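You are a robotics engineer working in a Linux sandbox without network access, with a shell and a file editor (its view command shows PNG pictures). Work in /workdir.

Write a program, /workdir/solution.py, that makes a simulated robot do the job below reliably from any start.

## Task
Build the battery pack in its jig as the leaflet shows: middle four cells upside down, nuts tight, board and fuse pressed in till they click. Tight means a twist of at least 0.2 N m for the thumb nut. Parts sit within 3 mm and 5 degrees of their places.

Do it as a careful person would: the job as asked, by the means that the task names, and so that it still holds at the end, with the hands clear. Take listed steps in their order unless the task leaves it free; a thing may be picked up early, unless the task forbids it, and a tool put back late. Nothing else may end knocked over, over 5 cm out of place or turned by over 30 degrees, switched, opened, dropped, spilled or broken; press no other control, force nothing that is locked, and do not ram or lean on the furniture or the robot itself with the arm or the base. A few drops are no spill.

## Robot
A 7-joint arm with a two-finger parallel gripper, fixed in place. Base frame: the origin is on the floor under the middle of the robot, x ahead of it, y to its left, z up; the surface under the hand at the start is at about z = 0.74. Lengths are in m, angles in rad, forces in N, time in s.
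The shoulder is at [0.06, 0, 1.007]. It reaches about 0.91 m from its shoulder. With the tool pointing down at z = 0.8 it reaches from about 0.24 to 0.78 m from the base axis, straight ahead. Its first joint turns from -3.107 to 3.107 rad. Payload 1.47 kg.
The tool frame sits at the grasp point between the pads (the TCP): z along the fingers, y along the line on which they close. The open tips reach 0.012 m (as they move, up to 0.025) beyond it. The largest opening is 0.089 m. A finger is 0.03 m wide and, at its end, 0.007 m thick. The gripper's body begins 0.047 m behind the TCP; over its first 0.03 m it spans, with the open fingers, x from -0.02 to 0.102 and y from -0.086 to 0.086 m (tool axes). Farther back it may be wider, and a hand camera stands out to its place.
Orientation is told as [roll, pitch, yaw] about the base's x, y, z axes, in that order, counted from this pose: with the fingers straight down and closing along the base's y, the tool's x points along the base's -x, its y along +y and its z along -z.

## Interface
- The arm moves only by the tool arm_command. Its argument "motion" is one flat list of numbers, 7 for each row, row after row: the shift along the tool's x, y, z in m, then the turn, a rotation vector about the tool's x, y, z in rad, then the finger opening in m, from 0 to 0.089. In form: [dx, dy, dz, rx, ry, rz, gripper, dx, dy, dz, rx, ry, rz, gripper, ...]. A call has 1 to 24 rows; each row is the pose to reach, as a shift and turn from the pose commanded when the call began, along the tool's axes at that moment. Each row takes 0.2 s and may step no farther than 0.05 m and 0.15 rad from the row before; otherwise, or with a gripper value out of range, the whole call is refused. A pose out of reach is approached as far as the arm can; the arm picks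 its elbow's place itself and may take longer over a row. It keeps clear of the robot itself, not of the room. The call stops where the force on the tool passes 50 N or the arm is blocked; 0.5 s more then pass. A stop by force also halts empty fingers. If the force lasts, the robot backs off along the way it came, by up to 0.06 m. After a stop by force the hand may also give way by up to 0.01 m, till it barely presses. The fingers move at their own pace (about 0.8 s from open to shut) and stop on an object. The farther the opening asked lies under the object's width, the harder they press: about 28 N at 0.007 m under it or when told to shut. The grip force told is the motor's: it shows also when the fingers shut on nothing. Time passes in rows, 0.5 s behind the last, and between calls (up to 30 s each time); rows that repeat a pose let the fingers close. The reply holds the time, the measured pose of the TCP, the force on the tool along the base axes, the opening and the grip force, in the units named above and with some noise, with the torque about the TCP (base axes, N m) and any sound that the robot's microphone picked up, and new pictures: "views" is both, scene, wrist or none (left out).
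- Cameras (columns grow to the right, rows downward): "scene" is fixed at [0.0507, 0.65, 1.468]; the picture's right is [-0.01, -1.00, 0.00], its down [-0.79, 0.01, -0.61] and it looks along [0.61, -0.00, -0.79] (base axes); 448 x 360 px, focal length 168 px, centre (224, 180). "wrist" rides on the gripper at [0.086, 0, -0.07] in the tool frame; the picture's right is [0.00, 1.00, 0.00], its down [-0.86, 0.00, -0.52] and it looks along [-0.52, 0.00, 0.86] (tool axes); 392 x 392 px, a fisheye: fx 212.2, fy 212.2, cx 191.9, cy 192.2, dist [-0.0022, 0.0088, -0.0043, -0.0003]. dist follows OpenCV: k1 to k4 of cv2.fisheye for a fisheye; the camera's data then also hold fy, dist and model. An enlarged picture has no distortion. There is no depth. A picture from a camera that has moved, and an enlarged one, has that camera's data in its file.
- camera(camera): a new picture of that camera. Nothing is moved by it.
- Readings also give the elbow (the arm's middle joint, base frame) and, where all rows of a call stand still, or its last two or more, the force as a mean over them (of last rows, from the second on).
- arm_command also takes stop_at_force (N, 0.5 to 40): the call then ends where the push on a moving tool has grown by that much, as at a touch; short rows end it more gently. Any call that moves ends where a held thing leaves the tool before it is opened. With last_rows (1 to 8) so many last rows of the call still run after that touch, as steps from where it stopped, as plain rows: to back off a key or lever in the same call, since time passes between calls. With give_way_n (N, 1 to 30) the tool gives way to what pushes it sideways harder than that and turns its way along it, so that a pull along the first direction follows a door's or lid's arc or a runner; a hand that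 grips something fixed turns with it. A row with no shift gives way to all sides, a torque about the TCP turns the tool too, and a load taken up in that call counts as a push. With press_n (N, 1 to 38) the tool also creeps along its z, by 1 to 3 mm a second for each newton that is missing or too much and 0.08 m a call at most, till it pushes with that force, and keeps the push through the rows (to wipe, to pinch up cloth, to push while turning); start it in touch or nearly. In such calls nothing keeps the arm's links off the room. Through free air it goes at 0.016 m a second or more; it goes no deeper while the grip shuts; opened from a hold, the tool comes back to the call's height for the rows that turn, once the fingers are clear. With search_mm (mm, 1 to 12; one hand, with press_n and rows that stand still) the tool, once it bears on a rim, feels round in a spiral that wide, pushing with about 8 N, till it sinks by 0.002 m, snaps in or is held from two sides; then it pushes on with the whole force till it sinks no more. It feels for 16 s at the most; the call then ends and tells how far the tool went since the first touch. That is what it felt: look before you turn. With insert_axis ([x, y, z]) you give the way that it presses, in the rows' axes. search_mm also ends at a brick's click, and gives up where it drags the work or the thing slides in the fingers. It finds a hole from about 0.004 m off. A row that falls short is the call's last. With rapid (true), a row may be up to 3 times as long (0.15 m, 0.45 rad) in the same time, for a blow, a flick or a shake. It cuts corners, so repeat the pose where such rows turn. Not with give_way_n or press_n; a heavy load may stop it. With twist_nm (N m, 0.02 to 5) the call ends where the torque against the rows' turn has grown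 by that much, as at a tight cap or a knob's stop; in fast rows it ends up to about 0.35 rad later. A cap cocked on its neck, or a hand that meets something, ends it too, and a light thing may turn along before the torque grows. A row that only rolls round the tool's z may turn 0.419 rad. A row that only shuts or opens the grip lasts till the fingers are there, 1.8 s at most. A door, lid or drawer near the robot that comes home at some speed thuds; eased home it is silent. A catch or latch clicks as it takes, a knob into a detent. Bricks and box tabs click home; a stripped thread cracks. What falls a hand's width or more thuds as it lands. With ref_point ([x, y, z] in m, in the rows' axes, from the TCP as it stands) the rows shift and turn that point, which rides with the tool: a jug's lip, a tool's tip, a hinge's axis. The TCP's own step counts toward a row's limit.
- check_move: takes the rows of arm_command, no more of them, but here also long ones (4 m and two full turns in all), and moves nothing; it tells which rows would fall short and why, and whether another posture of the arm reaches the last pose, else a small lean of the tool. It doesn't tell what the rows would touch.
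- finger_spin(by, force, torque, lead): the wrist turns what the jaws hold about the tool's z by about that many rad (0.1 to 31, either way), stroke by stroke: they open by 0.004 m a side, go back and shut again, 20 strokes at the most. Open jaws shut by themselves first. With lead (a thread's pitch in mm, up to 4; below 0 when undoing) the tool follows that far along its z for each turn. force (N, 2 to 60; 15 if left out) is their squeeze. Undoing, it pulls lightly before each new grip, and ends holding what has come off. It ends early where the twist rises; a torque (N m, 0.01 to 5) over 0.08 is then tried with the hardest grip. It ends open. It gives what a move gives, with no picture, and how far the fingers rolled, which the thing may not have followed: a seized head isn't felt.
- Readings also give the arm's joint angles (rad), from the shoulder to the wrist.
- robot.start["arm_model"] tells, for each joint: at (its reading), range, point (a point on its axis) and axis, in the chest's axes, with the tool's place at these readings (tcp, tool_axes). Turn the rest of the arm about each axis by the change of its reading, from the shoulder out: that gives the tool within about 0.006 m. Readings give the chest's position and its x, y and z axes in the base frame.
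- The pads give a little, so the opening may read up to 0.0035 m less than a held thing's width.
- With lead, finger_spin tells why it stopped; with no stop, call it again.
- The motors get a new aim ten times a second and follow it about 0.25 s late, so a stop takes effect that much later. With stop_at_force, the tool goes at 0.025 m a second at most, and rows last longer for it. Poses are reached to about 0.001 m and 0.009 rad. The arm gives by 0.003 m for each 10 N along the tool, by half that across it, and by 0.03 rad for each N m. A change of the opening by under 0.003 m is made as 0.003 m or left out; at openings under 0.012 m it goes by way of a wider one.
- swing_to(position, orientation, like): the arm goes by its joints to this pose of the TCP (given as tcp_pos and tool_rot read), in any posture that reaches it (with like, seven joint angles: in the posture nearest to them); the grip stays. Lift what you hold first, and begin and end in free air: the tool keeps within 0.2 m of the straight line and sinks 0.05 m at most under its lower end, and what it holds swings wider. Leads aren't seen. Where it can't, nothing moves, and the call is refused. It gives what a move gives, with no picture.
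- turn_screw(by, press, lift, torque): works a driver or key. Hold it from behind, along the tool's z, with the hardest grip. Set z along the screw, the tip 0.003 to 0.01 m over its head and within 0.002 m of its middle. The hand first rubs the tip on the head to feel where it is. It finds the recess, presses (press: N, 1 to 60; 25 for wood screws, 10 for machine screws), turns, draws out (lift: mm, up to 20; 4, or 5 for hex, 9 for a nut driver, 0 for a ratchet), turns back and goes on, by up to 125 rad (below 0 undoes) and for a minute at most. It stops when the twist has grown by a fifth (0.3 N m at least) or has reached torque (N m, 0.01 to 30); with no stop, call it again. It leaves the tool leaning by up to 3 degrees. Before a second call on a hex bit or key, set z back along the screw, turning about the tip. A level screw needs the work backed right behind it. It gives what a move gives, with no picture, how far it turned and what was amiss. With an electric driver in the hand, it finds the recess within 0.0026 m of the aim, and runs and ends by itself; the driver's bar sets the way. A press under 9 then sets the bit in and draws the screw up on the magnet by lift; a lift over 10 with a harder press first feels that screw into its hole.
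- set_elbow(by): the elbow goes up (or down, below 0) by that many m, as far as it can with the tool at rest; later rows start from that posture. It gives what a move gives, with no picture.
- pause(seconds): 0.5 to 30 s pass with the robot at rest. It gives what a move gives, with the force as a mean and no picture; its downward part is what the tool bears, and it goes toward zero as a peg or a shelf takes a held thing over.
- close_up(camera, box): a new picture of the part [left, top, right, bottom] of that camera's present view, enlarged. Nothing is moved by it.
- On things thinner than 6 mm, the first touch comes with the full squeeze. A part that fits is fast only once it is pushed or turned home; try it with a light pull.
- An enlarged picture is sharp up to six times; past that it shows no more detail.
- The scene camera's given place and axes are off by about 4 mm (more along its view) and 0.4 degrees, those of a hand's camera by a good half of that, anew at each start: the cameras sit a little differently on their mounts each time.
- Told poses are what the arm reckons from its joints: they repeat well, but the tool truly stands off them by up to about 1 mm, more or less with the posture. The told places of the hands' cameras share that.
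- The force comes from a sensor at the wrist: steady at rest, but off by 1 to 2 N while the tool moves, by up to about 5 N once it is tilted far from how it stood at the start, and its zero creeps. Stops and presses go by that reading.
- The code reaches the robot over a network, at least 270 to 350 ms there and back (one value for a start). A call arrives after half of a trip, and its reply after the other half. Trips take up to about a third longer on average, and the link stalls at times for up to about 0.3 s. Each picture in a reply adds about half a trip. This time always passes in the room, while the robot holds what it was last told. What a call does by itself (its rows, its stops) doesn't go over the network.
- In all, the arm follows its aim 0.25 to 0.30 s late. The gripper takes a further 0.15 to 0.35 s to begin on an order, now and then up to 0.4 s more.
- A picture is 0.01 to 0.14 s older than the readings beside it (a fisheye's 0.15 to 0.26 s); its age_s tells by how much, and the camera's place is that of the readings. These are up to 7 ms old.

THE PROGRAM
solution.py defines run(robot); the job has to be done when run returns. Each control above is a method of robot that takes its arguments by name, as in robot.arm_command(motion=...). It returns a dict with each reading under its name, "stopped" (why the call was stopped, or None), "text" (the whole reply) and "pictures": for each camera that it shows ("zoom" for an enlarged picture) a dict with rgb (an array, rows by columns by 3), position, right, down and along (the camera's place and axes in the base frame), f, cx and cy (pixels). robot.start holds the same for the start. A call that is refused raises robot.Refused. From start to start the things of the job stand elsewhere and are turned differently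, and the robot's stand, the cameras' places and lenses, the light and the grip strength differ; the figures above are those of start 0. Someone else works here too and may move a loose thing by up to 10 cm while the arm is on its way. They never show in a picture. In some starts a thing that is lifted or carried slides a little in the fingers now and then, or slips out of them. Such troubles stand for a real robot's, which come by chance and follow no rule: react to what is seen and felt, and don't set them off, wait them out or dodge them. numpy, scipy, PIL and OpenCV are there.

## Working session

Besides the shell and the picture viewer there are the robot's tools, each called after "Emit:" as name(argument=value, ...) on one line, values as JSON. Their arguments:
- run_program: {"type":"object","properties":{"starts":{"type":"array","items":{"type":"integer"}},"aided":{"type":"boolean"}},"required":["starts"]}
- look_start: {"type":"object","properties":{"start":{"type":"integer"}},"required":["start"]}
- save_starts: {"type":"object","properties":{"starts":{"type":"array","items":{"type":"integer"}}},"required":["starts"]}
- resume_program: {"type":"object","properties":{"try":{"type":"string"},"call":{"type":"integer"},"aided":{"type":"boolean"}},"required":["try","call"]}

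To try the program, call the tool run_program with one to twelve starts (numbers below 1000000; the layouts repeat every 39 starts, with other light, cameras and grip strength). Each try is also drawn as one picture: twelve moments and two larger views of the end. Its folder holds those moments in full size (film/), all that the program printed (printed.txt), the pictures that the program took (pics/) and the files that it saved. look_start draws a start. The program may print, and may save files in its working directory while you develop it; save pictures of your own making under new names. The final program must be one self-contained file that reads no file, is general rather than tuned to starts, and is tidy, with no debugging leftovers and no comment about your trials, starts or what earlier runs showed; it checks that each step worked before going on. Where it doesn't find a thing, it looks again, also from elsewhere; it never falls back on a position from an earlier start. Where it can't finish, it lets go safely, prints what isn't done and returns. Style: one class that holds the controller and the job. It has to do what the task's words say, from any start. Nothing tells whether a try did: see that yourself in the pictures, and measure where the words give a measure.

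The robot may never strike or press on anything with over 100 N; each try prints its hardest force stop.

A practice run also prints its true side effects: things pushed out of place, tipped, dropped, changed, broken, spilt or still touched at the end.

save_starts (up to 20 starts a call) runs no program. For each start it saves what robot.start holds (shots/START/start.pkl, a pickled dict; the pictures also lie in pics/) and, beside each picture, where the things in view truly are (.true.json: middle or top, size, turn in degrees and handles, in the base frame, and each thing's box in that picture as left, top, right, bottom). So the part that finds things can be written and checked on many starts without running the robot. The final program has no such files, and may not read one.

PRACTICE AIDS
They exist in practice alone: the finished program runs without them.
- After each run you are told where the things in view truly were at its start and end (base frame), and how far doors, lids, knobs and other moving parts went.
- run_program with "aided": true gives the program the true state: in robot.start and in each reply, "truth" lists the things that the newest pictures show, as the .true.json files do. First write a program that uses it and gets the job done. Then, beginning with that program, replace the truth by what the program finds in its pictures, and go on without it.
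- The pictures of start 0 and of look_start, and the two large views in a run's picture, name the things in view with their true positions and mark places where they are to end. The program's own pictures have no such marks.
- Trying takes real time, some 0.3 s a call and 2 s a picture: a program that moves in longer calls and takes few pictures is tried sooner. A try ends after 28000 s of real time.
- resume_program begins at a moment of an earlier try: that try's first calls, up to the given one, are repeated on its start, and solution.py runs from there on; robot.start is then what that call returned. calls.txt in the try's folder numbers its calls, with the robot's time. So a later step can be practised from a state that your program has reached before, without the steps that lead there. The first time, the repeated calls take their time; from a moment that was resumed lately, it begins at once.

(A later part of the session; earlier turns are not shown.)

Emit:
run_program(starts=[222,223,224,225,226,227,228,229,230,231,232,233])

```text
start 222: the program ran to its end; ended at 1560 s after 717 calls; force stops 0; side effects: none; picture: runs/067_start222/film.png
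truly, at the start (base frame, m): round cell middle [0.104, 0.627, 0.779], turned -119.0 degrees; round cell middle [0.132, 0.595, 0.779], turned -72.0 degrees; round cell middle [0.159, 0.563, 0.779], turned -25.0 degrees; round cell middle [0.186, 0.531, 0.779], turned -118.0 degrees; round cell middle [0.136, 0.654, 0.779], turned -71.0 degrees; round cell middle [0.164, 0.623, 0.779], turned -24.0 degrees; round cell middle [0.191, 0.591, 0.779], turned -117.0 degrees; round cell middle [0.218, 0.559, 0.779], turned -70.0 degrees; round cell middle [0.168, 0.682, 0.779], turned -23.0 degrees; round cell middle [0.196, 0.65, 0.779], turned -116.0 degrees; round cell middle [0.223, 0.618, 0.779], turned -69.0 degrees; round cell middle [0.25, 0.586, 0.779], turned -22.0 degrees; upper cell holder middle [0.482, 0.116, 0.747], turned -46.0 degrees; long copper strip middle [0.333, 0.333, 0.75], turned 157.0 degrees; short copper strip middle [0.404, 0.56, 0.75], turned 177.0 degrees; clamp lid middle [0.545, 0.208, 0.76], turned -38.0 degrees
truly, at the end (base frame, m): upper cell holder middle [0.396, 0.453, 0.819], turned -45.0 degrees; long copper strip middle [0.378, 0.472, 0.834], turned -45.0 degrees; short copper strip middle [0.432, 0.417, 0.834], turned 135.0 degrees; clamp lid middle [0.396, 0.452, 0.829], turned -45.0 degrees; thumb nut middle [0.464, 0.385, 0.839], turned -117.0 degrees; thumb nut middle [0.329, 0.521, 0.839], turned 43.0 degrees; fused circuit board middle [0.405, 0.444, 0.841], turned -46.0 degrees; flat fuse middle [0.416, 0.432, 0.849], turned -46.0 degrees; lower cell holder middle [0.396, 0.453, 0.794], turned -45.0 degrees; leaflet middle [0.629, 0.591, 0.873], turned -47.0 degrees; lid rest middle [0.568, 0.19, 0.749], turned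 -38.0 degrees; twelve-well cell stand middle [0.177, 0.607, 0.751], turned -49.0 degrees
long strip: the fingers didn't close on the long copper strip
The pack is built.

start 223: the program ran to its end; ended at 1722 s after 709 calls; force stops 0; side effects: none; picture: runs/067_start223/film.png
truly, at the start (base frame, m): round cell middle [0.157, 0.642, 0.779], turned -114.0 degrees; round cell middle [0.187, 0.614, 0.779], turned -67.0 degrees; round cell middle [0.218, 0.585, 0.779], turned -20.0 degrees; round cell middle [0.248, 0.556, 0.779], turned -113.0 degrees; round cell middle [0.186, 0.673, 0.779], turned -66.0 degrees; round cell middle [0.216, 0.644, 0.779], turned -19.0 degrees; round cell middle [0.247, 0.615, 0.779], turned -112.0 degrees; round cell middle [0.277, 0.586, 0.779], turned -65.0 degrees; round cell middle [0.352, 0.705, 0.775], turned -140.0 degrees; round cell middle [0.245, 0.674, 0.779], turned -111.0 degrees; round cell middle [0.275, 0.646, 0.779], turned -64.0 degrees; round cell middle [0.306, 0.617, 0.779], turned -17.0 degrees; upper cell holder middle [0.564, 0.139, 0.747], turned -56.0 degrees; long copper strip middle [0.336, 0.376, 0.75], turned -158.0 degrees; short copper strip middle [0.413, 0.274, 0.75], turned -132.0 degrees; clamp lid middle [0.644, 0.193, 0.76], turned -45.0 degrees
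truly, at the end (base frame, m): upper cell holder middle [0.467, 0.453, 0.819], turned -45.0 degrees; long copper strip middle [0.45, 0.47, 0.834], turned -45.0 degrees; short copper strip middle [0.502, 0.416, 0.834], turned 135.0 degrees; clamp lid middle [0.467, 0.452, 0.829], turned -45.0 degrees; thumb nut middle [0.4, 0.52, 0.839], turned 60.0 degrees; thumb nut middle [0.535, 0.385, 0.839], turned -99.0 degrees; fused circuit board middle [0.476, 0.443, 0.841], turned -45.0 degrees; flat fuse middle [0.487, 0.432, 0.849], turned -45.0 degrees; lower cell holder middle [0.467, 0.452, 0.794], turned -45.0 degrees; leaflet middle [0.597, 0.656, 0.873], turned -47.0 degrees; lid rest middle [0.665, 0.172, 0.749], turned -45.0 degrees; twelve-well cell stand middle [0.231, 0.63, 0.751], turned -44.0 degrees
cell 4: the cell slipped out of the fingers
short strip: the short copper strip slipped out of the fingers
fuse: the fingers didn't close on the fuse
The pack is built.

start 224: the program ran to its end; ended at 1619 s after 723 calls; force stops 0; side effects: none; picture: runs/067_start224/film.png
truly, at the start (base frame, m): round cell middle [0.084, 0.578, 0.779], turned -103.0 degrees; round cell middle [0.119, 0.556, 0.779], turned -56.0 degrees; round cell middle [0.154, 0.533, 0.779], turned -9.0 degrees; round cell middle [0.19, 0.51, 0.779], turned -102.0 degrees; round cell middle [0.106, 0.614, 0.779], turned -55.0 degrees; round cell middle [0.142, 0.591, 0.779], turned -8.0 degrees; round cell middle [0.177, 0.569, 0.779], turned -101.0 degrees; round cell middle [0.212, 0.546, 0.779], turned -54.0 degrees; round cell middle [0.318, 0.764, 0.775], turned -113.0 degrees; round cell middle [0.164, 0.627, 0.779], turned -100.0 degrees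; round cell middle [0.2, 0.604, 0.779], turned -53.0 degrees; round cell middle [0.235, 0.581, 0.779], turned -6.0 degrees; upper cell holder middle [0.468, 0.092, 0.747], turned -50.0 degrees; long copper strip middle [0.248, 0.427, 0.75], turned -41.0 degrees; short copper strip middle [0.223, 0.331, 0.75], turned 117.0 degrees; clamp lid middle [0.501, 0.197, 0.76], turned -48.0 degrees
truly, at the end (base frame, m): upper cell holder middle [0.361, 0.417, 0.819], turned -45.0 degrees; long copper strip middle [0.343, 0.436, 0.834], turned 135.0 degrees; short copper strip middle [0.396, 0.381, 0.834], turned 135.0 degrees; clamp lid middle [0.361, 0.417, 0.829], turned -45.0 degrees; thumb nut middle [0.293, 0.485, 0.839], turned 30.0 degrees; thumb nut middle [0.429, 0.35, 0.839], turned -51.0 degrees; fused circuit board middle [0.37, 0.408, 0.841], turned -45.0 degrees; flat fuse middle [0.381, 0.396, 0.849], turned -45.0 degrees; lower cell holder middle [0.361, 0.417, 0.794], turned -45.0 degrees; leaflet middle [0.54, 0.577, 0.873], turned -45.0 degrees; lid rest middle [0.521, 0.175, 0.749], turned -48.0 degrees; twelve-well cell stand middle [0.159, 0.58, 0.751], turned -33.0 degrees
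The pack is built.

start 225: the program ran to its end; ended at 1504 s after 630 calls; force stops 0; side effects: none; picture: runs/067_start225/film.png
truly, at the start (base frame, m): round cell middle [0.17, 0.64, 0.779], turned -149.0 degrees; round cell middle [0.178, 0.599, 0.779], turned -102.0 degrees; round cell middle [0.186, 0.557, 0.779], turned -55.0 degrees; round cell middle [0.194, 0.516, 0.779], turned -148.0 degrees; round cell middle [0.211, 0.648, 0.779], turned -101.0 degrees; round cell middle [0.219, 0.607, 0.779], turned -54.0 degrees; round cell middle [0.227, 0.565, 0.779], turned -147.0 degrees; round cell middle [0.235, 0.524, 0.779], turned -100.0 degrees; round cell middle [0.252, 0.656, 0.779], turned -53.0 degrees; round cell middle [0.26, 0.615, 0.779], turned -146.0 degrees; round cell middle [0.268, 0.573, 0.779], turned -99.0 degrees; round cell middle [0.276, 0.532, 0.779], turned -52.0 degrees; upper cell holder middle [0.538, 0.03, 0.747], turned -51.0 degrees; long copper strip middle [0.25, 0.311, 0.75], turned 105.0 degrees; short copper strip middle [0.605, 0.235, 0.75], turned 23.0 degrees; clamp lid middle [0.603, 0.108, 0.76], turned -43.0 degrees
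truly, at the end (base frame, m): round cell middle [0.467, 0.329, 0.789], turned 16.0 degrees; round cell middle [0.449, 0.347, 0.789], turned -6.0 degrees; round cell middle [0.485, 0.311, 0.789], turned -117.0 degrees; round cell middle [0.432, 0.364, 0.789], turned 114.0 degrees; round cell middle [0.414, 0.382, 0.789], turned -115.0 degrees; round cell middle [0.397, 0.399, 0.789], turned -98.0 degrees; upper cell holder middle [0.432, 0.347, 0.819], turned -45.0 degrees; long copper strip middle [0.415, 0.365, 0.834], turned -45.0 degrees; short copper strip middle [0.467, 0.31, 0.834], turned -45.0 degrees; clamp lid middle [0.431, 0.347, 0.829], turned -45.0 degrees; thumb nut middle [0.364, 0.415, 0.839], turned 53.0 degrees; thumb nut middle [0.5, 0.279, 0.839], turned -120.0 degrees; fused circuit board middle [0.784, 0.275, 0.749], turned -135.0 degrees; lid rest middle [0.625, 0.088, 0.749], turned -43.0 degrees; leaflet middle [0.633, 0.478, 0.873], turned -53.0 degrees; lower cell holder middle [0.432, 0.347, 0.794], turned -45.0 degrees
circuit board: the fingers didn't close on the circuit board
circuit board: there is no room to take the circuit board
circuit board: there is no room to take the circuit board
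circuit board: there is no room to take the circuit board
circuit board: there is no room to take the circuit board
circuit board: there is no room to take the circuit board
circuit board: there is no room to take the circuit board
Not done: circuit board, fuse

start 226: the program ran to its end; ended at 1551 s after 646 calls; force stops 0; side effects: none; picture: runs/067_start226/film.png
truly, at the start (base frame, m): round cell middle [0.242, 0.598, 0.779], turned -111.0 degrees; round cell middle [0.274, 0.571, 0.779], turned -64.0 degrees; round cell middle [0.305, 0.543, 0.779], turned -17.0 degrees; round cell middle [0.337, 0.516, 0.779], turned -110.0 degrees; round cell middle [0.269, 0.63, 0.779], turned -63.0 degrees; round cell middle [0.301, 0.602, 0.779], turned -16.0 degrees; round cell middle [0.333, 0.575, 0.779], turned -109.0 degrees; round cell middle [0.365, 0.547, 0.779], turned -62.0 degrees; round cell middle [0.438, 0.663, 0.775], turned -24.0 degrees; round cell middle [0.329, 0.634, 0.779], turned -108.0 degrees; round cell middle [0.36, 0.607, 0.779], turned -61.0 degrees; round cell middle [0.436, 0.497, 0.775], turned -58.0 degrees; upper cell holder middle [0.518, 0.171, 0.747], turned -54.0 degrees; long copper strip middle [0.703, 0.338, 0.75], turned 108.0 degrees; short copper strip middle [0.521, 0.518, 0.75], turned -120.0 degrees; clamp lid middle [0.679, 0.156, 0.76], turned -43.0 degrees
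truly, at the end (base frame, m): upper cell holder middle [0.537, 0.381, 0.819], turned -45.0 degrees; long copper strip middle [0.52, 0.4, 0.834], turned -45.0 degrees; short copper strip middle [0.573, 0.345, 0.834], turned 134.0 degrees; clamp lid middle [0.537, 0.381, 0.829], turned -45.0 degrees; thumb nut middle [0.605, 0.314, 0.839], turned -146.0 degrees; thumb nut middle [0.47, 0.45, 0.839], turned 0.0 degrees; fused circuit board middle [0.546, 0.373, 0.841], turned -45.0 degrees; flat fuse middle [0.557, 0.361, 0.849], turned -46.0 degrees; lower cell holder middle [0.537, 0.382, 0.794], turned -45.0 degrees; leaflet middle [0.736, 0.571, 0.873], turned -41.0 degrees; lid rest middle [0.701, 0.135, 0.749], turned -43.0 degrees; twelve-well cell stand middle [0.317, 0.589, 0.751], turned -41.0 degrees
The pack is built.

start 227: the program ran to its end; ended at 1764 s after 795 calls; force stops 0; side effects: none; picture: runs/067_start227/film.png
truly, at the start (base frame, m): round cell middle [0.12, 0.515, 0.779], turned -95.0 degrees; round cell middle [0.158, 0.498, 0.779], turned -48.0 degrees; round cell middle [0.196, 0.48, 0.779], turned -1.0 degrees; round cell middle [0.235, 0.462, 0.779], turned -94.0 degrees; round cell middle [0.138, 0.553, 0.779], turned -47.0 degrees; round cell middle [0.176, 0.536, 0.779], turned 0.0 degrees; round cell middle [0.214, 0.518, 0.779], turned -93.0 degrees; round cell middle [0.252, 0.501, 0.779], turned -46.0 degrees; round cell middle [0.27, 0.705, 0.775], turned 148.0 degrees; round cell middle [0.193, 0.574, 0.779], turned -92.0 degrees; round cell middle [0.231, 0.556, 0.779], turned -45.0 degrees; round cell middle [0.277, 0.407, 0.775], turned -127.0 degrees; upper cell holder middle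 [0.505, 0.057, 0.747], turned -22.0 degrees; long copper strip middle [0.288, 0.29, 0.75], turned -42.0 degrees; short copper strip middle [0.756, 0.334, 0.75], turned -72.0 degrees; clamp lid middle [0.626, 0.117, 0.76], turned -41.0 degrees
truly, at the end (base frame, m): upper cell holder middle [0.432, 0.346, 0.819], turned -45.0 degrees; long copper strip middle [0.414, 0.365, 0.834], turned 135.0 degrees; short copper strip middle [0.468, 0.31, 0.834], turned 135.0 degrees; clamp lid middle [0.432, 0.346, 0.829], turned -45.0 degrees; thumb nut middle [0.364, 0.414, 0.839], turned 61.0 degrees; thumb nut middle [0.499, 0.278, 0.839], turned 29.0 degrees; fused circuit board middle [0.441, 0.337, 0.841], turned -45.0 degrees; flat fuse middle [0.452, 0.326, 0.85], turned -45.0 degrees; lower cell holder middle [0.432, 0.346, 0.794], turned -45.0 degrees; leaflet middle [0.538, 0.582, 0.873], turned -46.0 degrees; lid rest middle [0.649, 0.098, 0.749], turned -41.0 degrees; twelve-well cell stand middle [0.195, 0.527, 0.751], turned -25.0 degrees
cell 12: the cell slipped out of the fingers
fuse: the fuse doesn't look like one from near by
The pack is built.

start 228: the program ran to its end; ended at 1553 s after 705 calls; force stops 0; side effects: none; picture: runs/067_start228/film.png
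truly, at the start (base frame, m): round cell middle [0.133, 0.529, 0.779], turned -112.0 degrees; round cell middle [0.164, 0.501, 0.779], turned -65.0 degrees; round cell middle [0.195, 0.472, 0.779], turned -18.0 degrees; round cell middle [0.226, 0.444, 0.779], turned -111.0 degrees; round cell middle [0.161, 0.56, 0.779], turned -64.0 degrees; round cell middle [0.192, 0.532, 0.779], turned -17.0 degrees; round cell middle [0.223, 0.504, 0.779], turned -110.0 degrees; round cell middle [0.255, 0.476, 0.779], turned -63.0 degrees; round cell middle [0.189, 0.591, 0.779], turned -16.0 degrees; round cell middle [0.22, 0.563, 0.779], turned -109.0 degrees; round cell middle [0.252, 0.535, 0.779], turned -62.0 degrees; round cell middle [0.283, 0.507, 0.779], turned -15.0 degrees; upper cell holder middle [0.538, 0.002, 0.747], turned -36.0 degrees; long copper strip middle [0.285, 0.369, 0.75], turned -74.0 degrees; short copper strip middle [0.345, 0.278, 0.75], turned 149.0 degrees; clamp lid middle [0.595, 0.116, 0.76], turned -50.0 degrees
truly, at the end (base frame, m): upper cell holder middle [0.432, 0.347, 0.819], turned -45.0 degrees; long copper strip middle [0.414, 0.366, 0.834], turned -45.0 degrees; short copper strip middle [0.468, 0.311, 0.834], turned 135.0 degrees; clamp lid middle [0.431, 0.346, 0.829], turned -45.0 degrees; thumb nut middle [0.5, 0.279, 0.839], turned -149.0 degrees; thumb nut middle [0.364, 0.415, 0.839], turned 152.0 degrees; fused circuit board middle [0.44, 0.338, 0.841], turned -45.0 degrees; flat fuse middle [0.452, 0.326, 0.85], turned -46.0 degrees; lower cell holder middle [0.432, 0.347, 0.794], turned -45.0 degrees; leaflet middle [0.636, 0.467, 0.873], turned -32.0 degrees; lid rest middle [0.615, 0.093, 0.749], turned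 -50.0 degrees; twelve-well cell stand middle [0.208, 0.518, 0.751], turned -42.0 degrees
short strip: the short copper strip isn't where it was
first nut: the thumb nut slipped out of the fingers
The pack is built.

start 229: the program ran to its end; ended at 1786 s after 801 calls; force stops 0; side effects: none; picture: runs/067_start229/film.png
truly, at the start (base frame, m): round cell middle [0.03, 0.552, 0.775], turned 29.0 degrees; round cell middle [0.186, 0.562, 0.779], turned -57.0 degrees; round cell middle [0.221, 0.539, 0.779], turned -10.0 degrees; round cell middle [0.256, 0.515, 0.779], turned -103.0 degrees; round cell middle [0.175, 0.621, 0.779], turned -56.0 degrees; round cell middle [0.21, 0.597, 0.779], turned -9.0 degrees; round cell middle [0.245, 0.573, 0.779], turned -102.0 degrees; round cell middle [0.279, 0.55, 0.779], turned -55.0 degrees; round cell middle [0.199, 0.655, 0.779], turned -8.0 degrees; round cell middle [0.234, 0.632, 0.779], turned -101.0 degrees; round cell middle [0.268, 0.608, 0.779], turned -54.0 degrees; round cell middle [0.303, 0.584, 0.779], turned -7.0 degrees; upper cell holder middle [0.446, 0.053, 0.747], turned 141.0 degrees; long copper strip middle [0.378, 0.26, 0.75], turned -130.0 degrees; short copper strip middle [0.257, 0.387, 0.75], turned 54.0 degrees; clamp lid middle [0.591, 0.108, 0.76], turned -57.0 degrees
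truly, at the end (base frame, m): upper cell holder middle [0.432, 0.346, 0.819], turned -45.0 degrees; long copper strip middle [0.414, 0.364, 0.834], turned -45.0 degrees; short copper strip middle [0.467, 0.311, 0.834], turned -45.0 degrees; clamp lid middle [0.432, 0.346, 0.829], turned -45.0 degrees; thumb nut middle [0.5, 0.278, 0.839], turned -67.0 degrees; thumb nut middle [0.364, 0.414, 0.839], turned -133.0 degrees; fused circuit board middle [0.441, 0.337, 0.841], turned -45.0 degrees; flat fuse middle [0.452, 0.326, 0.849], turned -45.0 degrees; lower cell holder middle [0.432, 0.346, 0.794], turned -45.0 degrees; leaflet middle [0.603, 0.548, 0.873], turned -33.0 degrees; lid rest middle [0.607, 0.083, 0.749], turned -57.0 degrees; twelve-well cell stand middle [0.227, 0.585, 0.751], turned -34.0 degrees
cell 6: the lying cell slipped out of the fingers
cell 6: the lying cell slipped out of the fingers
cell 9: the cell slipped out of the fingers
fuse: the fuse doesn't look like one from near by
The pack is built.

start 230: the program ran to its end; ended at 887 s after 502 calls; force stops 0; side effects: none; picture: runs/067_start230/film.png
truly, at the start (base frame, m): round cell middle [0.259, 0.633, 0.779], turned -127.0 degrees; round cell middle [0.282, 0.597, 0.779], turned -80.0 degrees; round cell middle [0.305, 0.562, 0.779], turned -33.0 degrees; round cell middle [0.328, 0.527, 0.779], turned -126.0 degrees; round cell middle [0.295, 0.655, 0.779], turned -79.0 degrees; round cell middle [0.317, 0.62, 0.779], turned -32.0 degrees; round cell middle [0.34, 0.585, 0.779], turned -125.0 degrees; round cell middle [0.363, 0.55, 0.779], turned -78.0 degrees; round cell middle [0.33, 0.678, 0.779], turned -31.0 degrees; round cell middle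 [0.353, 0.643, 0.779], turned -124.0 degrees; round cell middle [0.375, 0.608, 0.779], turned -77.0 degrees; round cell middle [0.398, 0.572, 0.779], turned -30.0 degrees; upper cell holder middle [0.604, 0.152, 0.747], turned -50.0 degrees; long copper strip middle [0.403, 0.39, 0.75], turned 26.0 degrees; short copper strip middle [0.48, 0.318, 0.75], turned -7.0 degrees; clamp lid middle [0.704, 0.215, 0.76], turned -60.0 degrees
truly, at the end (base frame, m): round cell middle [0.259, 0.633, 0.779], turned -127.0 degrees; round cell middle [0.282, 0.597, 0.779], turned -80.0 degrees; round cell middle [0.305, 0.562, 0.779], turned -33.0 degrees; round cell middle [0.52, 0.489, 0.789], turned -123.0 degrees; round cell middle [0.295, 0.655, 0.779], turned -79.0 degrees; round cell middle [0.317, 0.62, 0.779], turned -32.0 degrees; round cell middle [0.595, 0.261, 0.775], turned -140.0 degrees; round cell middle [0.485, 0.488, 0.789], turned -79.0 degrees; round cell middle [0.33, 0.678, 0.779], turned -31.0 degrees; round cell middle [0.353, 0.643, 0.779], turned -124.0 degrees; round cell middle [0.503, 0.47, 0.789], turned -80.0 degrees; round cell middle [0.503, 0.506, 0.789], turned 2.0 degrees; upper cell holder middle [0.604, 0.152, 0.747], turned -50.0 degrees; long copper strip middle [0.403, 0.39, 0.75], turned 26.0 degrees; short copper strip middle [0.48, 0.318, 0.75], turned -7.0 degrees; clamp lid middle [0.704, 0.215, 0.76], turned -60.0 degrees
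cell 5: there is no free spot for the lying cell
cell 5: there is no free spot for the lying cell
cell 5: there is no free spot for the lying cell
cell 5: there is no free spot for the lying cell
cell 5: there is no free spot for the lying cell
cell 5: there is no free spot for the lying cell
cell 5: there is no free spot for the lying cell
Not done: cell 5, cell 6, cell 7, cell 8, cell 9, cell 10, cell 11, cell 12, upper cell holder, long strip, short strip, lid, first nut, second nut, tightening the first nut again, circuit board, fuse

start 231: the program ran to its end; ended at 1595 s after 662 calls; force stops 0; side effects: none; picture: runs/067_start231/film.png
truly, at the start (base frame, m): round cell middle [0.268, 0.434, 0.779], turned -107.0 degrees; round cell middle [0.302, 0.408, 0.779], turned -60.0 degrees; round cell middle [0.336, 0.383, 0.779], turned -13.0 degrees; round cell middle [0.369, 0.358, 0.779], turned -106.0 degrees; round cell middle [0.294, 0.467, 0.779], turned -59.0 degrees; round cell middle [0.327, 0.442, 0.779], turned -12.0 degrees; round cell middle [0.361, 0.417, 0.779], turned -105.0 degrees; round cell middle [0.394, 0.391, 0.779], turned -58.0 degrees; round cell middle [0.453, 0.647, 0.775], turned -99.0 degrees; round cell middle [0.353, 0.475, 0.779], turned -104.0 degrees; round cell middle [0.386, 0.45, 0.779], turned -57.0 degrees; round cell middle [0.42, 0.425, 0.779], turned -10.0 degrees; upper cell holder middle [0.76, -0.132, 0.747], turned 121.0 degrees; long copper strip middle [0.503, 0.209, 0.75], turned 156.0 degrees; short copper strip middle [0.602, 0.037, 0.75], turned -46.0 degrees; clamp lid middle [0.742, 0.034, 0.76], turned -42.0 degrees
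truly, at the end (base frame, m): upper cell holder middle [0.574, 0.276, 0.819], turned -45.0 degrees; long copper strip middle [0.556, 0.293, 0.834], turned 135.0 degrees; short copper strip middle [0.61, 0.24, 0.834], turned -45.0 degrees; clamp lid middle [0.573, 0.276, 0.829], turned -45.0 degrees; thumb nut middle [0.506, 0.344, 0.839], turned 27.0 degrees; thumb nut middle [0.641, 0.208, 0.839], turned -94.0 degrees; fused circuit board middle [0.582, 0.267, 0.841], turned -45.0 degrees; flat fuse middle [0.593, 0.256, 0.849], turned -45.0 degrees; lower cell holder middle [0.574, 0.276, 0.794], turned -45.0 degrees; leaflet middle [0.705, 0.404, 0.873], turned -38.0 degrees; lid rest middle [0.765, 0.015, 0.749], turned -42.0 degrees; twelve-well cell stand middle [0.344, 0.429, 0.751], turned -37.0 degrees
The pack is built.

start 232: the program ran to its end; ended at 1833 s after 848 calls; force stops 1, the hardest at 50 N; side effects: none; picture: runs/067_start232/film.png
truly, at the start (base frame, m): round cell middle [0.2, 0.574, 0.779], turned -126.0 degrees; round cell middle [0.224, 0.539, 0.779], turned -79.0 degrees; round cell middle [0.247, 0.504, 0.779], turned -32.0 degrees; round cell middle [0.27, 0.469, 0.779], turned -125.0 degrees; round cell middle [0.235, 0.597, 0.779], turned -78.0 degrees; round cell middle [0.258, 0.562, 0.779], turned -31.0 degrees; round cell middle [0.282, 0.527, 0.779], turned -124.0 degrees; round cell middle [0.305, 0.493, 0.779], turned -77.0 degrees; round cell middle [0.27, 0.621, 0.779], turned -30.0 degrees; round cell middle [0.293, 0.586, 0.779], turned -123.0 degrees; round cell middle [0.317, 0.551, 0.779], turned -76.0 degrees; round cell middle [0.34, 0.516, 0.779], turned -29.0 degrees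; upper cell holder middle [0.507, 0.005, 0.747], turned -43.0 degrees; long copper strip middle [0.28, 0.288, 0.75], turned 38.0 degrees; short copper strip middle [0.377, 0.18, 0.75], turned -111.0 degrees; clamp lid middle [0.566, 0.137, 0.76], turned -35.0 degrees
truly, at the end (base frame, m): upper cell holder middle [0.432, 0.347, 0.819], turned -45.0 degrees; long copper strip middle [0.413, 0.366, 0.834], turned 135.0 degrees; short copper strip middle [0.467, 0.312, 0.834], turned -45.0 degrees; clamp lid middle [0.432, 0.347, 0.829], turned -45.0 degrees; thumb nut middle [0.364, 0.415, 0.839], turned -64.0 degrees; thumb nut middle [0.5, 0.279, 0.839], turned -159.0 degrees; fused circuit board middle [0.44, 0.338, 0.841], turned -45.0 degrees; flat fuse middle [0.452, 0.327, 0.849], turned -45.0 degrees; lower cell holder middle [0.432, 0.347, 0.794], turned -45.0 degrees; lid rest middle [0.59, 0.12, 0.749], turned -35.0 degrees; leaflet middle [0.54, 0.613, 0.873], turned -43.0 degrees; twelve-well cell stand middle [0.27, 0.545, 0.751], turned -56.0 degrees
cell 2: the cell slipped out of the fingers
cell 7: the fingers didn't get down to the cell
cell 8: the cell slipped out of the fingers
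upper cell holder: the fingers didn't get down to the upper cell holder
short strip: the short copper strip slipped out of the fingers
first nut: the thumb nut slipped out of the fingers
The pack is built.

start 233: the program ran to its end; ended at 1630 s after 690 calls; force stops 0; side effects: none; picture: runs/067_start233/film.png
truly, at the start (base frame, m): round cell middle [0.173, 0.56, 0.779], turned -116.0 degrees; round cell middle [0.202, 0.529, 0.779], turned -69.0 degrees; round cell middle [0.232, 0.499, 0.779], turned -22.0 degrees; round cell middle [0.261, 0.469, 0.779], turned -115.0 degrees; round cell middle [0.204, 0.589, 0.779], turned -68.0 degrees; round cell middle [0.233, 0.558, 0.779], turned -21.0 degrees; round cell middle [0.262, 0.528, 0.779], turned -114.0 degrees; round cell middle [0.291, 0.498, 0.779], turned -67.0 degrees; round cell middle [0.234, 0.618, 0.779], turned -20.0 degrees; round cell middle [0.263, 0.588, 0.779], turned -113.0 degrees; round cell middle [0.292, 0.557, 0.779], turned -66.0 degrees; round cell middle [0.321, 0.527, 0.779], turned -19.0 degrees; upper cell holder middle [0.528, 0.086, 0.747], turned 143.0 degrees; long copper strip middle [0.392, 0.314, 0.75], turned 40.0 degrees; short copper strip middle [0.662, 0.282, 0.75], turned 123.0 degrees; clamp lid middle [0.577, 0.163, 0.76], turned -46.0 degrees
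truly, at the end (base frame, m): upper cell holder middle [0.467, 0.381, 0.819], turned -45.0 degrees; long copper strip middle [0.449, 0.4, 0.834], turned 135.0 degrees; short copper strip middle [0.503, 0.345, 0.834], turned 135.0 degrees; clamp lid middle [0.467, 0.381, 0.829], turned -45.0 degrees; thumb nut middle [0.4, 0.45, 0.839], turned 60.0 degrees; thumb nut middle [0.535, 0.314, 0.839], turned -163.0 degrees; fused circuit board middle [0.476, 0.373, 0.841], turned -45.0 degrees; flat fuse middle [0.487, 0.361, 0.849], turned -45.0 degrees; lower cell holder middle [0.467, 0.382, 0.794], turned -45.0 degrees; leaflet middle [0.569, 0.591, 0.873], turned -39.0 degrees; lid rest middle [0.598, 0.141, 0.749], turned -46.0 degrees; twelve-well cell stand middle [0.247, 0.543, 0.751], turned -46.0 degrees
The pack is built.
```

```bash
cd /workdir && ls runs/067_start225 runs/067_start230 && cat runs/067_start230/printed.txt && ls runs/067_start230/pics | wc -l && grep -n "no free spot" -B60 -A25 src/6_job.py | sed -n 1,200p
```

```text
runs/067_start225:
calls.txt
film
film.png
pics
printed.txt
solution.py

runs/067_start230:
calls.txt
film
film.png
pics
printed.txt
solution.py
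cell 5: there is no free spot for the lying cell
cell 5: there is no free spot for the lying cell
cell 5: there is no free spot for the lying cell
cell 5: there is no free spot for the lying cell
cell 5: there is no free spot for the lying cell
cell 5: there is no free spot for the lying cell
cell 5: there is no free spot for the lying cell
Not done: cell 5, cell 6, cell 7, cell 8, cell 9, cell 10, cell 11, cell 12, upper cell holder, long strip, short strip, lid, first nut, second nut, tightening the first nut again, circuit board, fuse
262
58-        self.move(raised(tool, HOVER))
59-        stopped = self.feel(tool) > 0.002 and self.feel(tool, 3) > 0.002
60-        if not stopped:
61-            self.grip(grasp.width - 0.012)
62-        if stopped or self.is_empty(grasp) or self.gap > grasp.width + 0.003:
63-            self.shunned.append(tool)
64-            if not thing.in_pack:
65-                self.lost, thing.doubts = thing, max(thing.doubts, 1)
66-            self.grip(grasp.width + spare)
67-            self.move(raised(self.aim, HOVER))
68-            raise RuntimeError(f"the fingers didn't {'get down to' if stopped else 'close on'} the {thing.part.name}")
69-        centred = grasp.tool @ twist(-untwist(inv(self.tool) @ tool) * [1, 0, 1, 0, 1, 0])
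70-        self.held, self.grasp = thing, SimpleNamespace(tool=centred, width=grasp.width)
71-        thing.in_pack, thing.doubts = False, 0
72-        self.move(raised(self.aim, 0.025), 0.008)
73-
74-    def retake(self, thing, way):
75-        """Picks up a thing that has just been measured."""
76-        self.hover(*way)
77-        self.seize(thing, *way)
78-        self.rise()
79-
80-    def let_go(self, spare=0.01):
81-        """Opens the fingers a little and draws them up off the thing."""
82-        thing, self.held = self.held, None
83-        self.grip(self.grasp.width + spare)
84-        across = self.aim[:3, 1]
85-        self.move(pose(*0.02 * ([0, 0, 1] - across * across[2])) @ self.aim, 0.01)
86-        return thing
87-
88-    def let_go_by_touch(self):
89-        """Lets go where the held thing, or else the hand, meets what lies below. It has to be sought anew."""
90-        lowest = apply(self.aim, np.vstack(hand_skin(round(self.gap, 3))))[:, 2].min()
91-        self.feel(raised(self.aim, TABLE + MM - lowest), 3)
92-        self.lost = self.let_go()
93-        self.forget(self.lost)
94-
95-    def set_down(self, part, then=()):
96-        """Sets the held thing on a free spot of the mat as this part.
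97-
98-        There a grasp of then is to fit it, or else a rough one, with which it can be moved on.
99-        """
100-        for _ in range(4):
101-            T = next(chain(self.places_for(part, then), self.places_for(part, part.rough)), None)
102-            if T is None:
103-                break
104-            self.travel(raised(T @ self.grasp.tool, HOVER))
105-            self.look()
106-            if not self.check_hold() and part is not TUMBLED:
107-                self.let_go_by_touch()
108-                raise RuntimeError(f"the {part.name} has turned in the fingers")
109-            tool = self.just_over(T)
110-            if self.has_room(tool, self.grasp.width, 0.01) and self.has_berth(self.held, T, 0.009):
111-                self.move(raised(tool, 0.028))
112-                if self.feel(raised(tool, -0.005), 3, 0.002) < 0.01:
113-                    thing = self.let_go()
114-                    thing.part, thing.pose = part, T
115-                    return thing
116-                self.move(raised(tool, HOVER))
117-            self.avoided.append(T[:2, 3])
118:        raise RuntimeError(f"there is no free spot for the {part.name}")
119-
120-    def just_over(self, T):
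121-        """The tool's pose that holds its load just over a pose on the mat, with the fingers clear of the mat."""
122-        tool = T @ self.grasp.tool
123-        return raised(tool, 0.002 + max(0, TABLE - apply(tool, hand_skin(self.grasp.width)[0])[:, 2].min()))
124-
125-    def has_berth(self, thing, T, margin):
126-        """Whether a thing at this pose on the mat keeps this far from the others."""
127-        points = apply(raised(T, margin + MM), thing.part.skin)
128-        return self.room(points, thing) > margin and all(away_from(fuse, points) > margin
129-                                                         for fuse in self.loose(TUMBLED) if fuse is not thing)
130-
131-    def places_for(self, part, then):
132-        """Poses on the mat with room to leave the held thing and to take it with the first grasp of then.
133-
134-        The best come first: those from which a round thing can't roll far, and those with room to spare.
135-        """
136-        spots, cost = self.free_spots(np.abs(apply(part.rest, part.corners)[:, :2]).max(0).min() + 0.004)
137-        yaws, ways, margins = turns(24), turns(36), (0.012, 0.002)
138-        chances = np.sin(ways[:, None] - yaws) ** (0 if upright(part.rest) else 6) + 0.08
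139-        risk = self.roll_risk(spots, ways) @ (chances / chances.sum(0)) * (0.1 if part.symmetry else 1)
140-        turning = [angle_between(pose(yaw=yaw) @ part.rest @ self.grasp.tool, self.aim) for yaw in yaws]
141-        cost = (cost[:, None] + risk + 0.003 * np.array(turning))[..., None] + [0, 0.06]
142-        for spot, yaw, margin in zip(*np.unravel_index(cost.argsort(None), cost.shape)):
143-            T, margin = pose(*spots[spot], TABLE, yaws[yaw]) @ part.rest, margins[margin]
```

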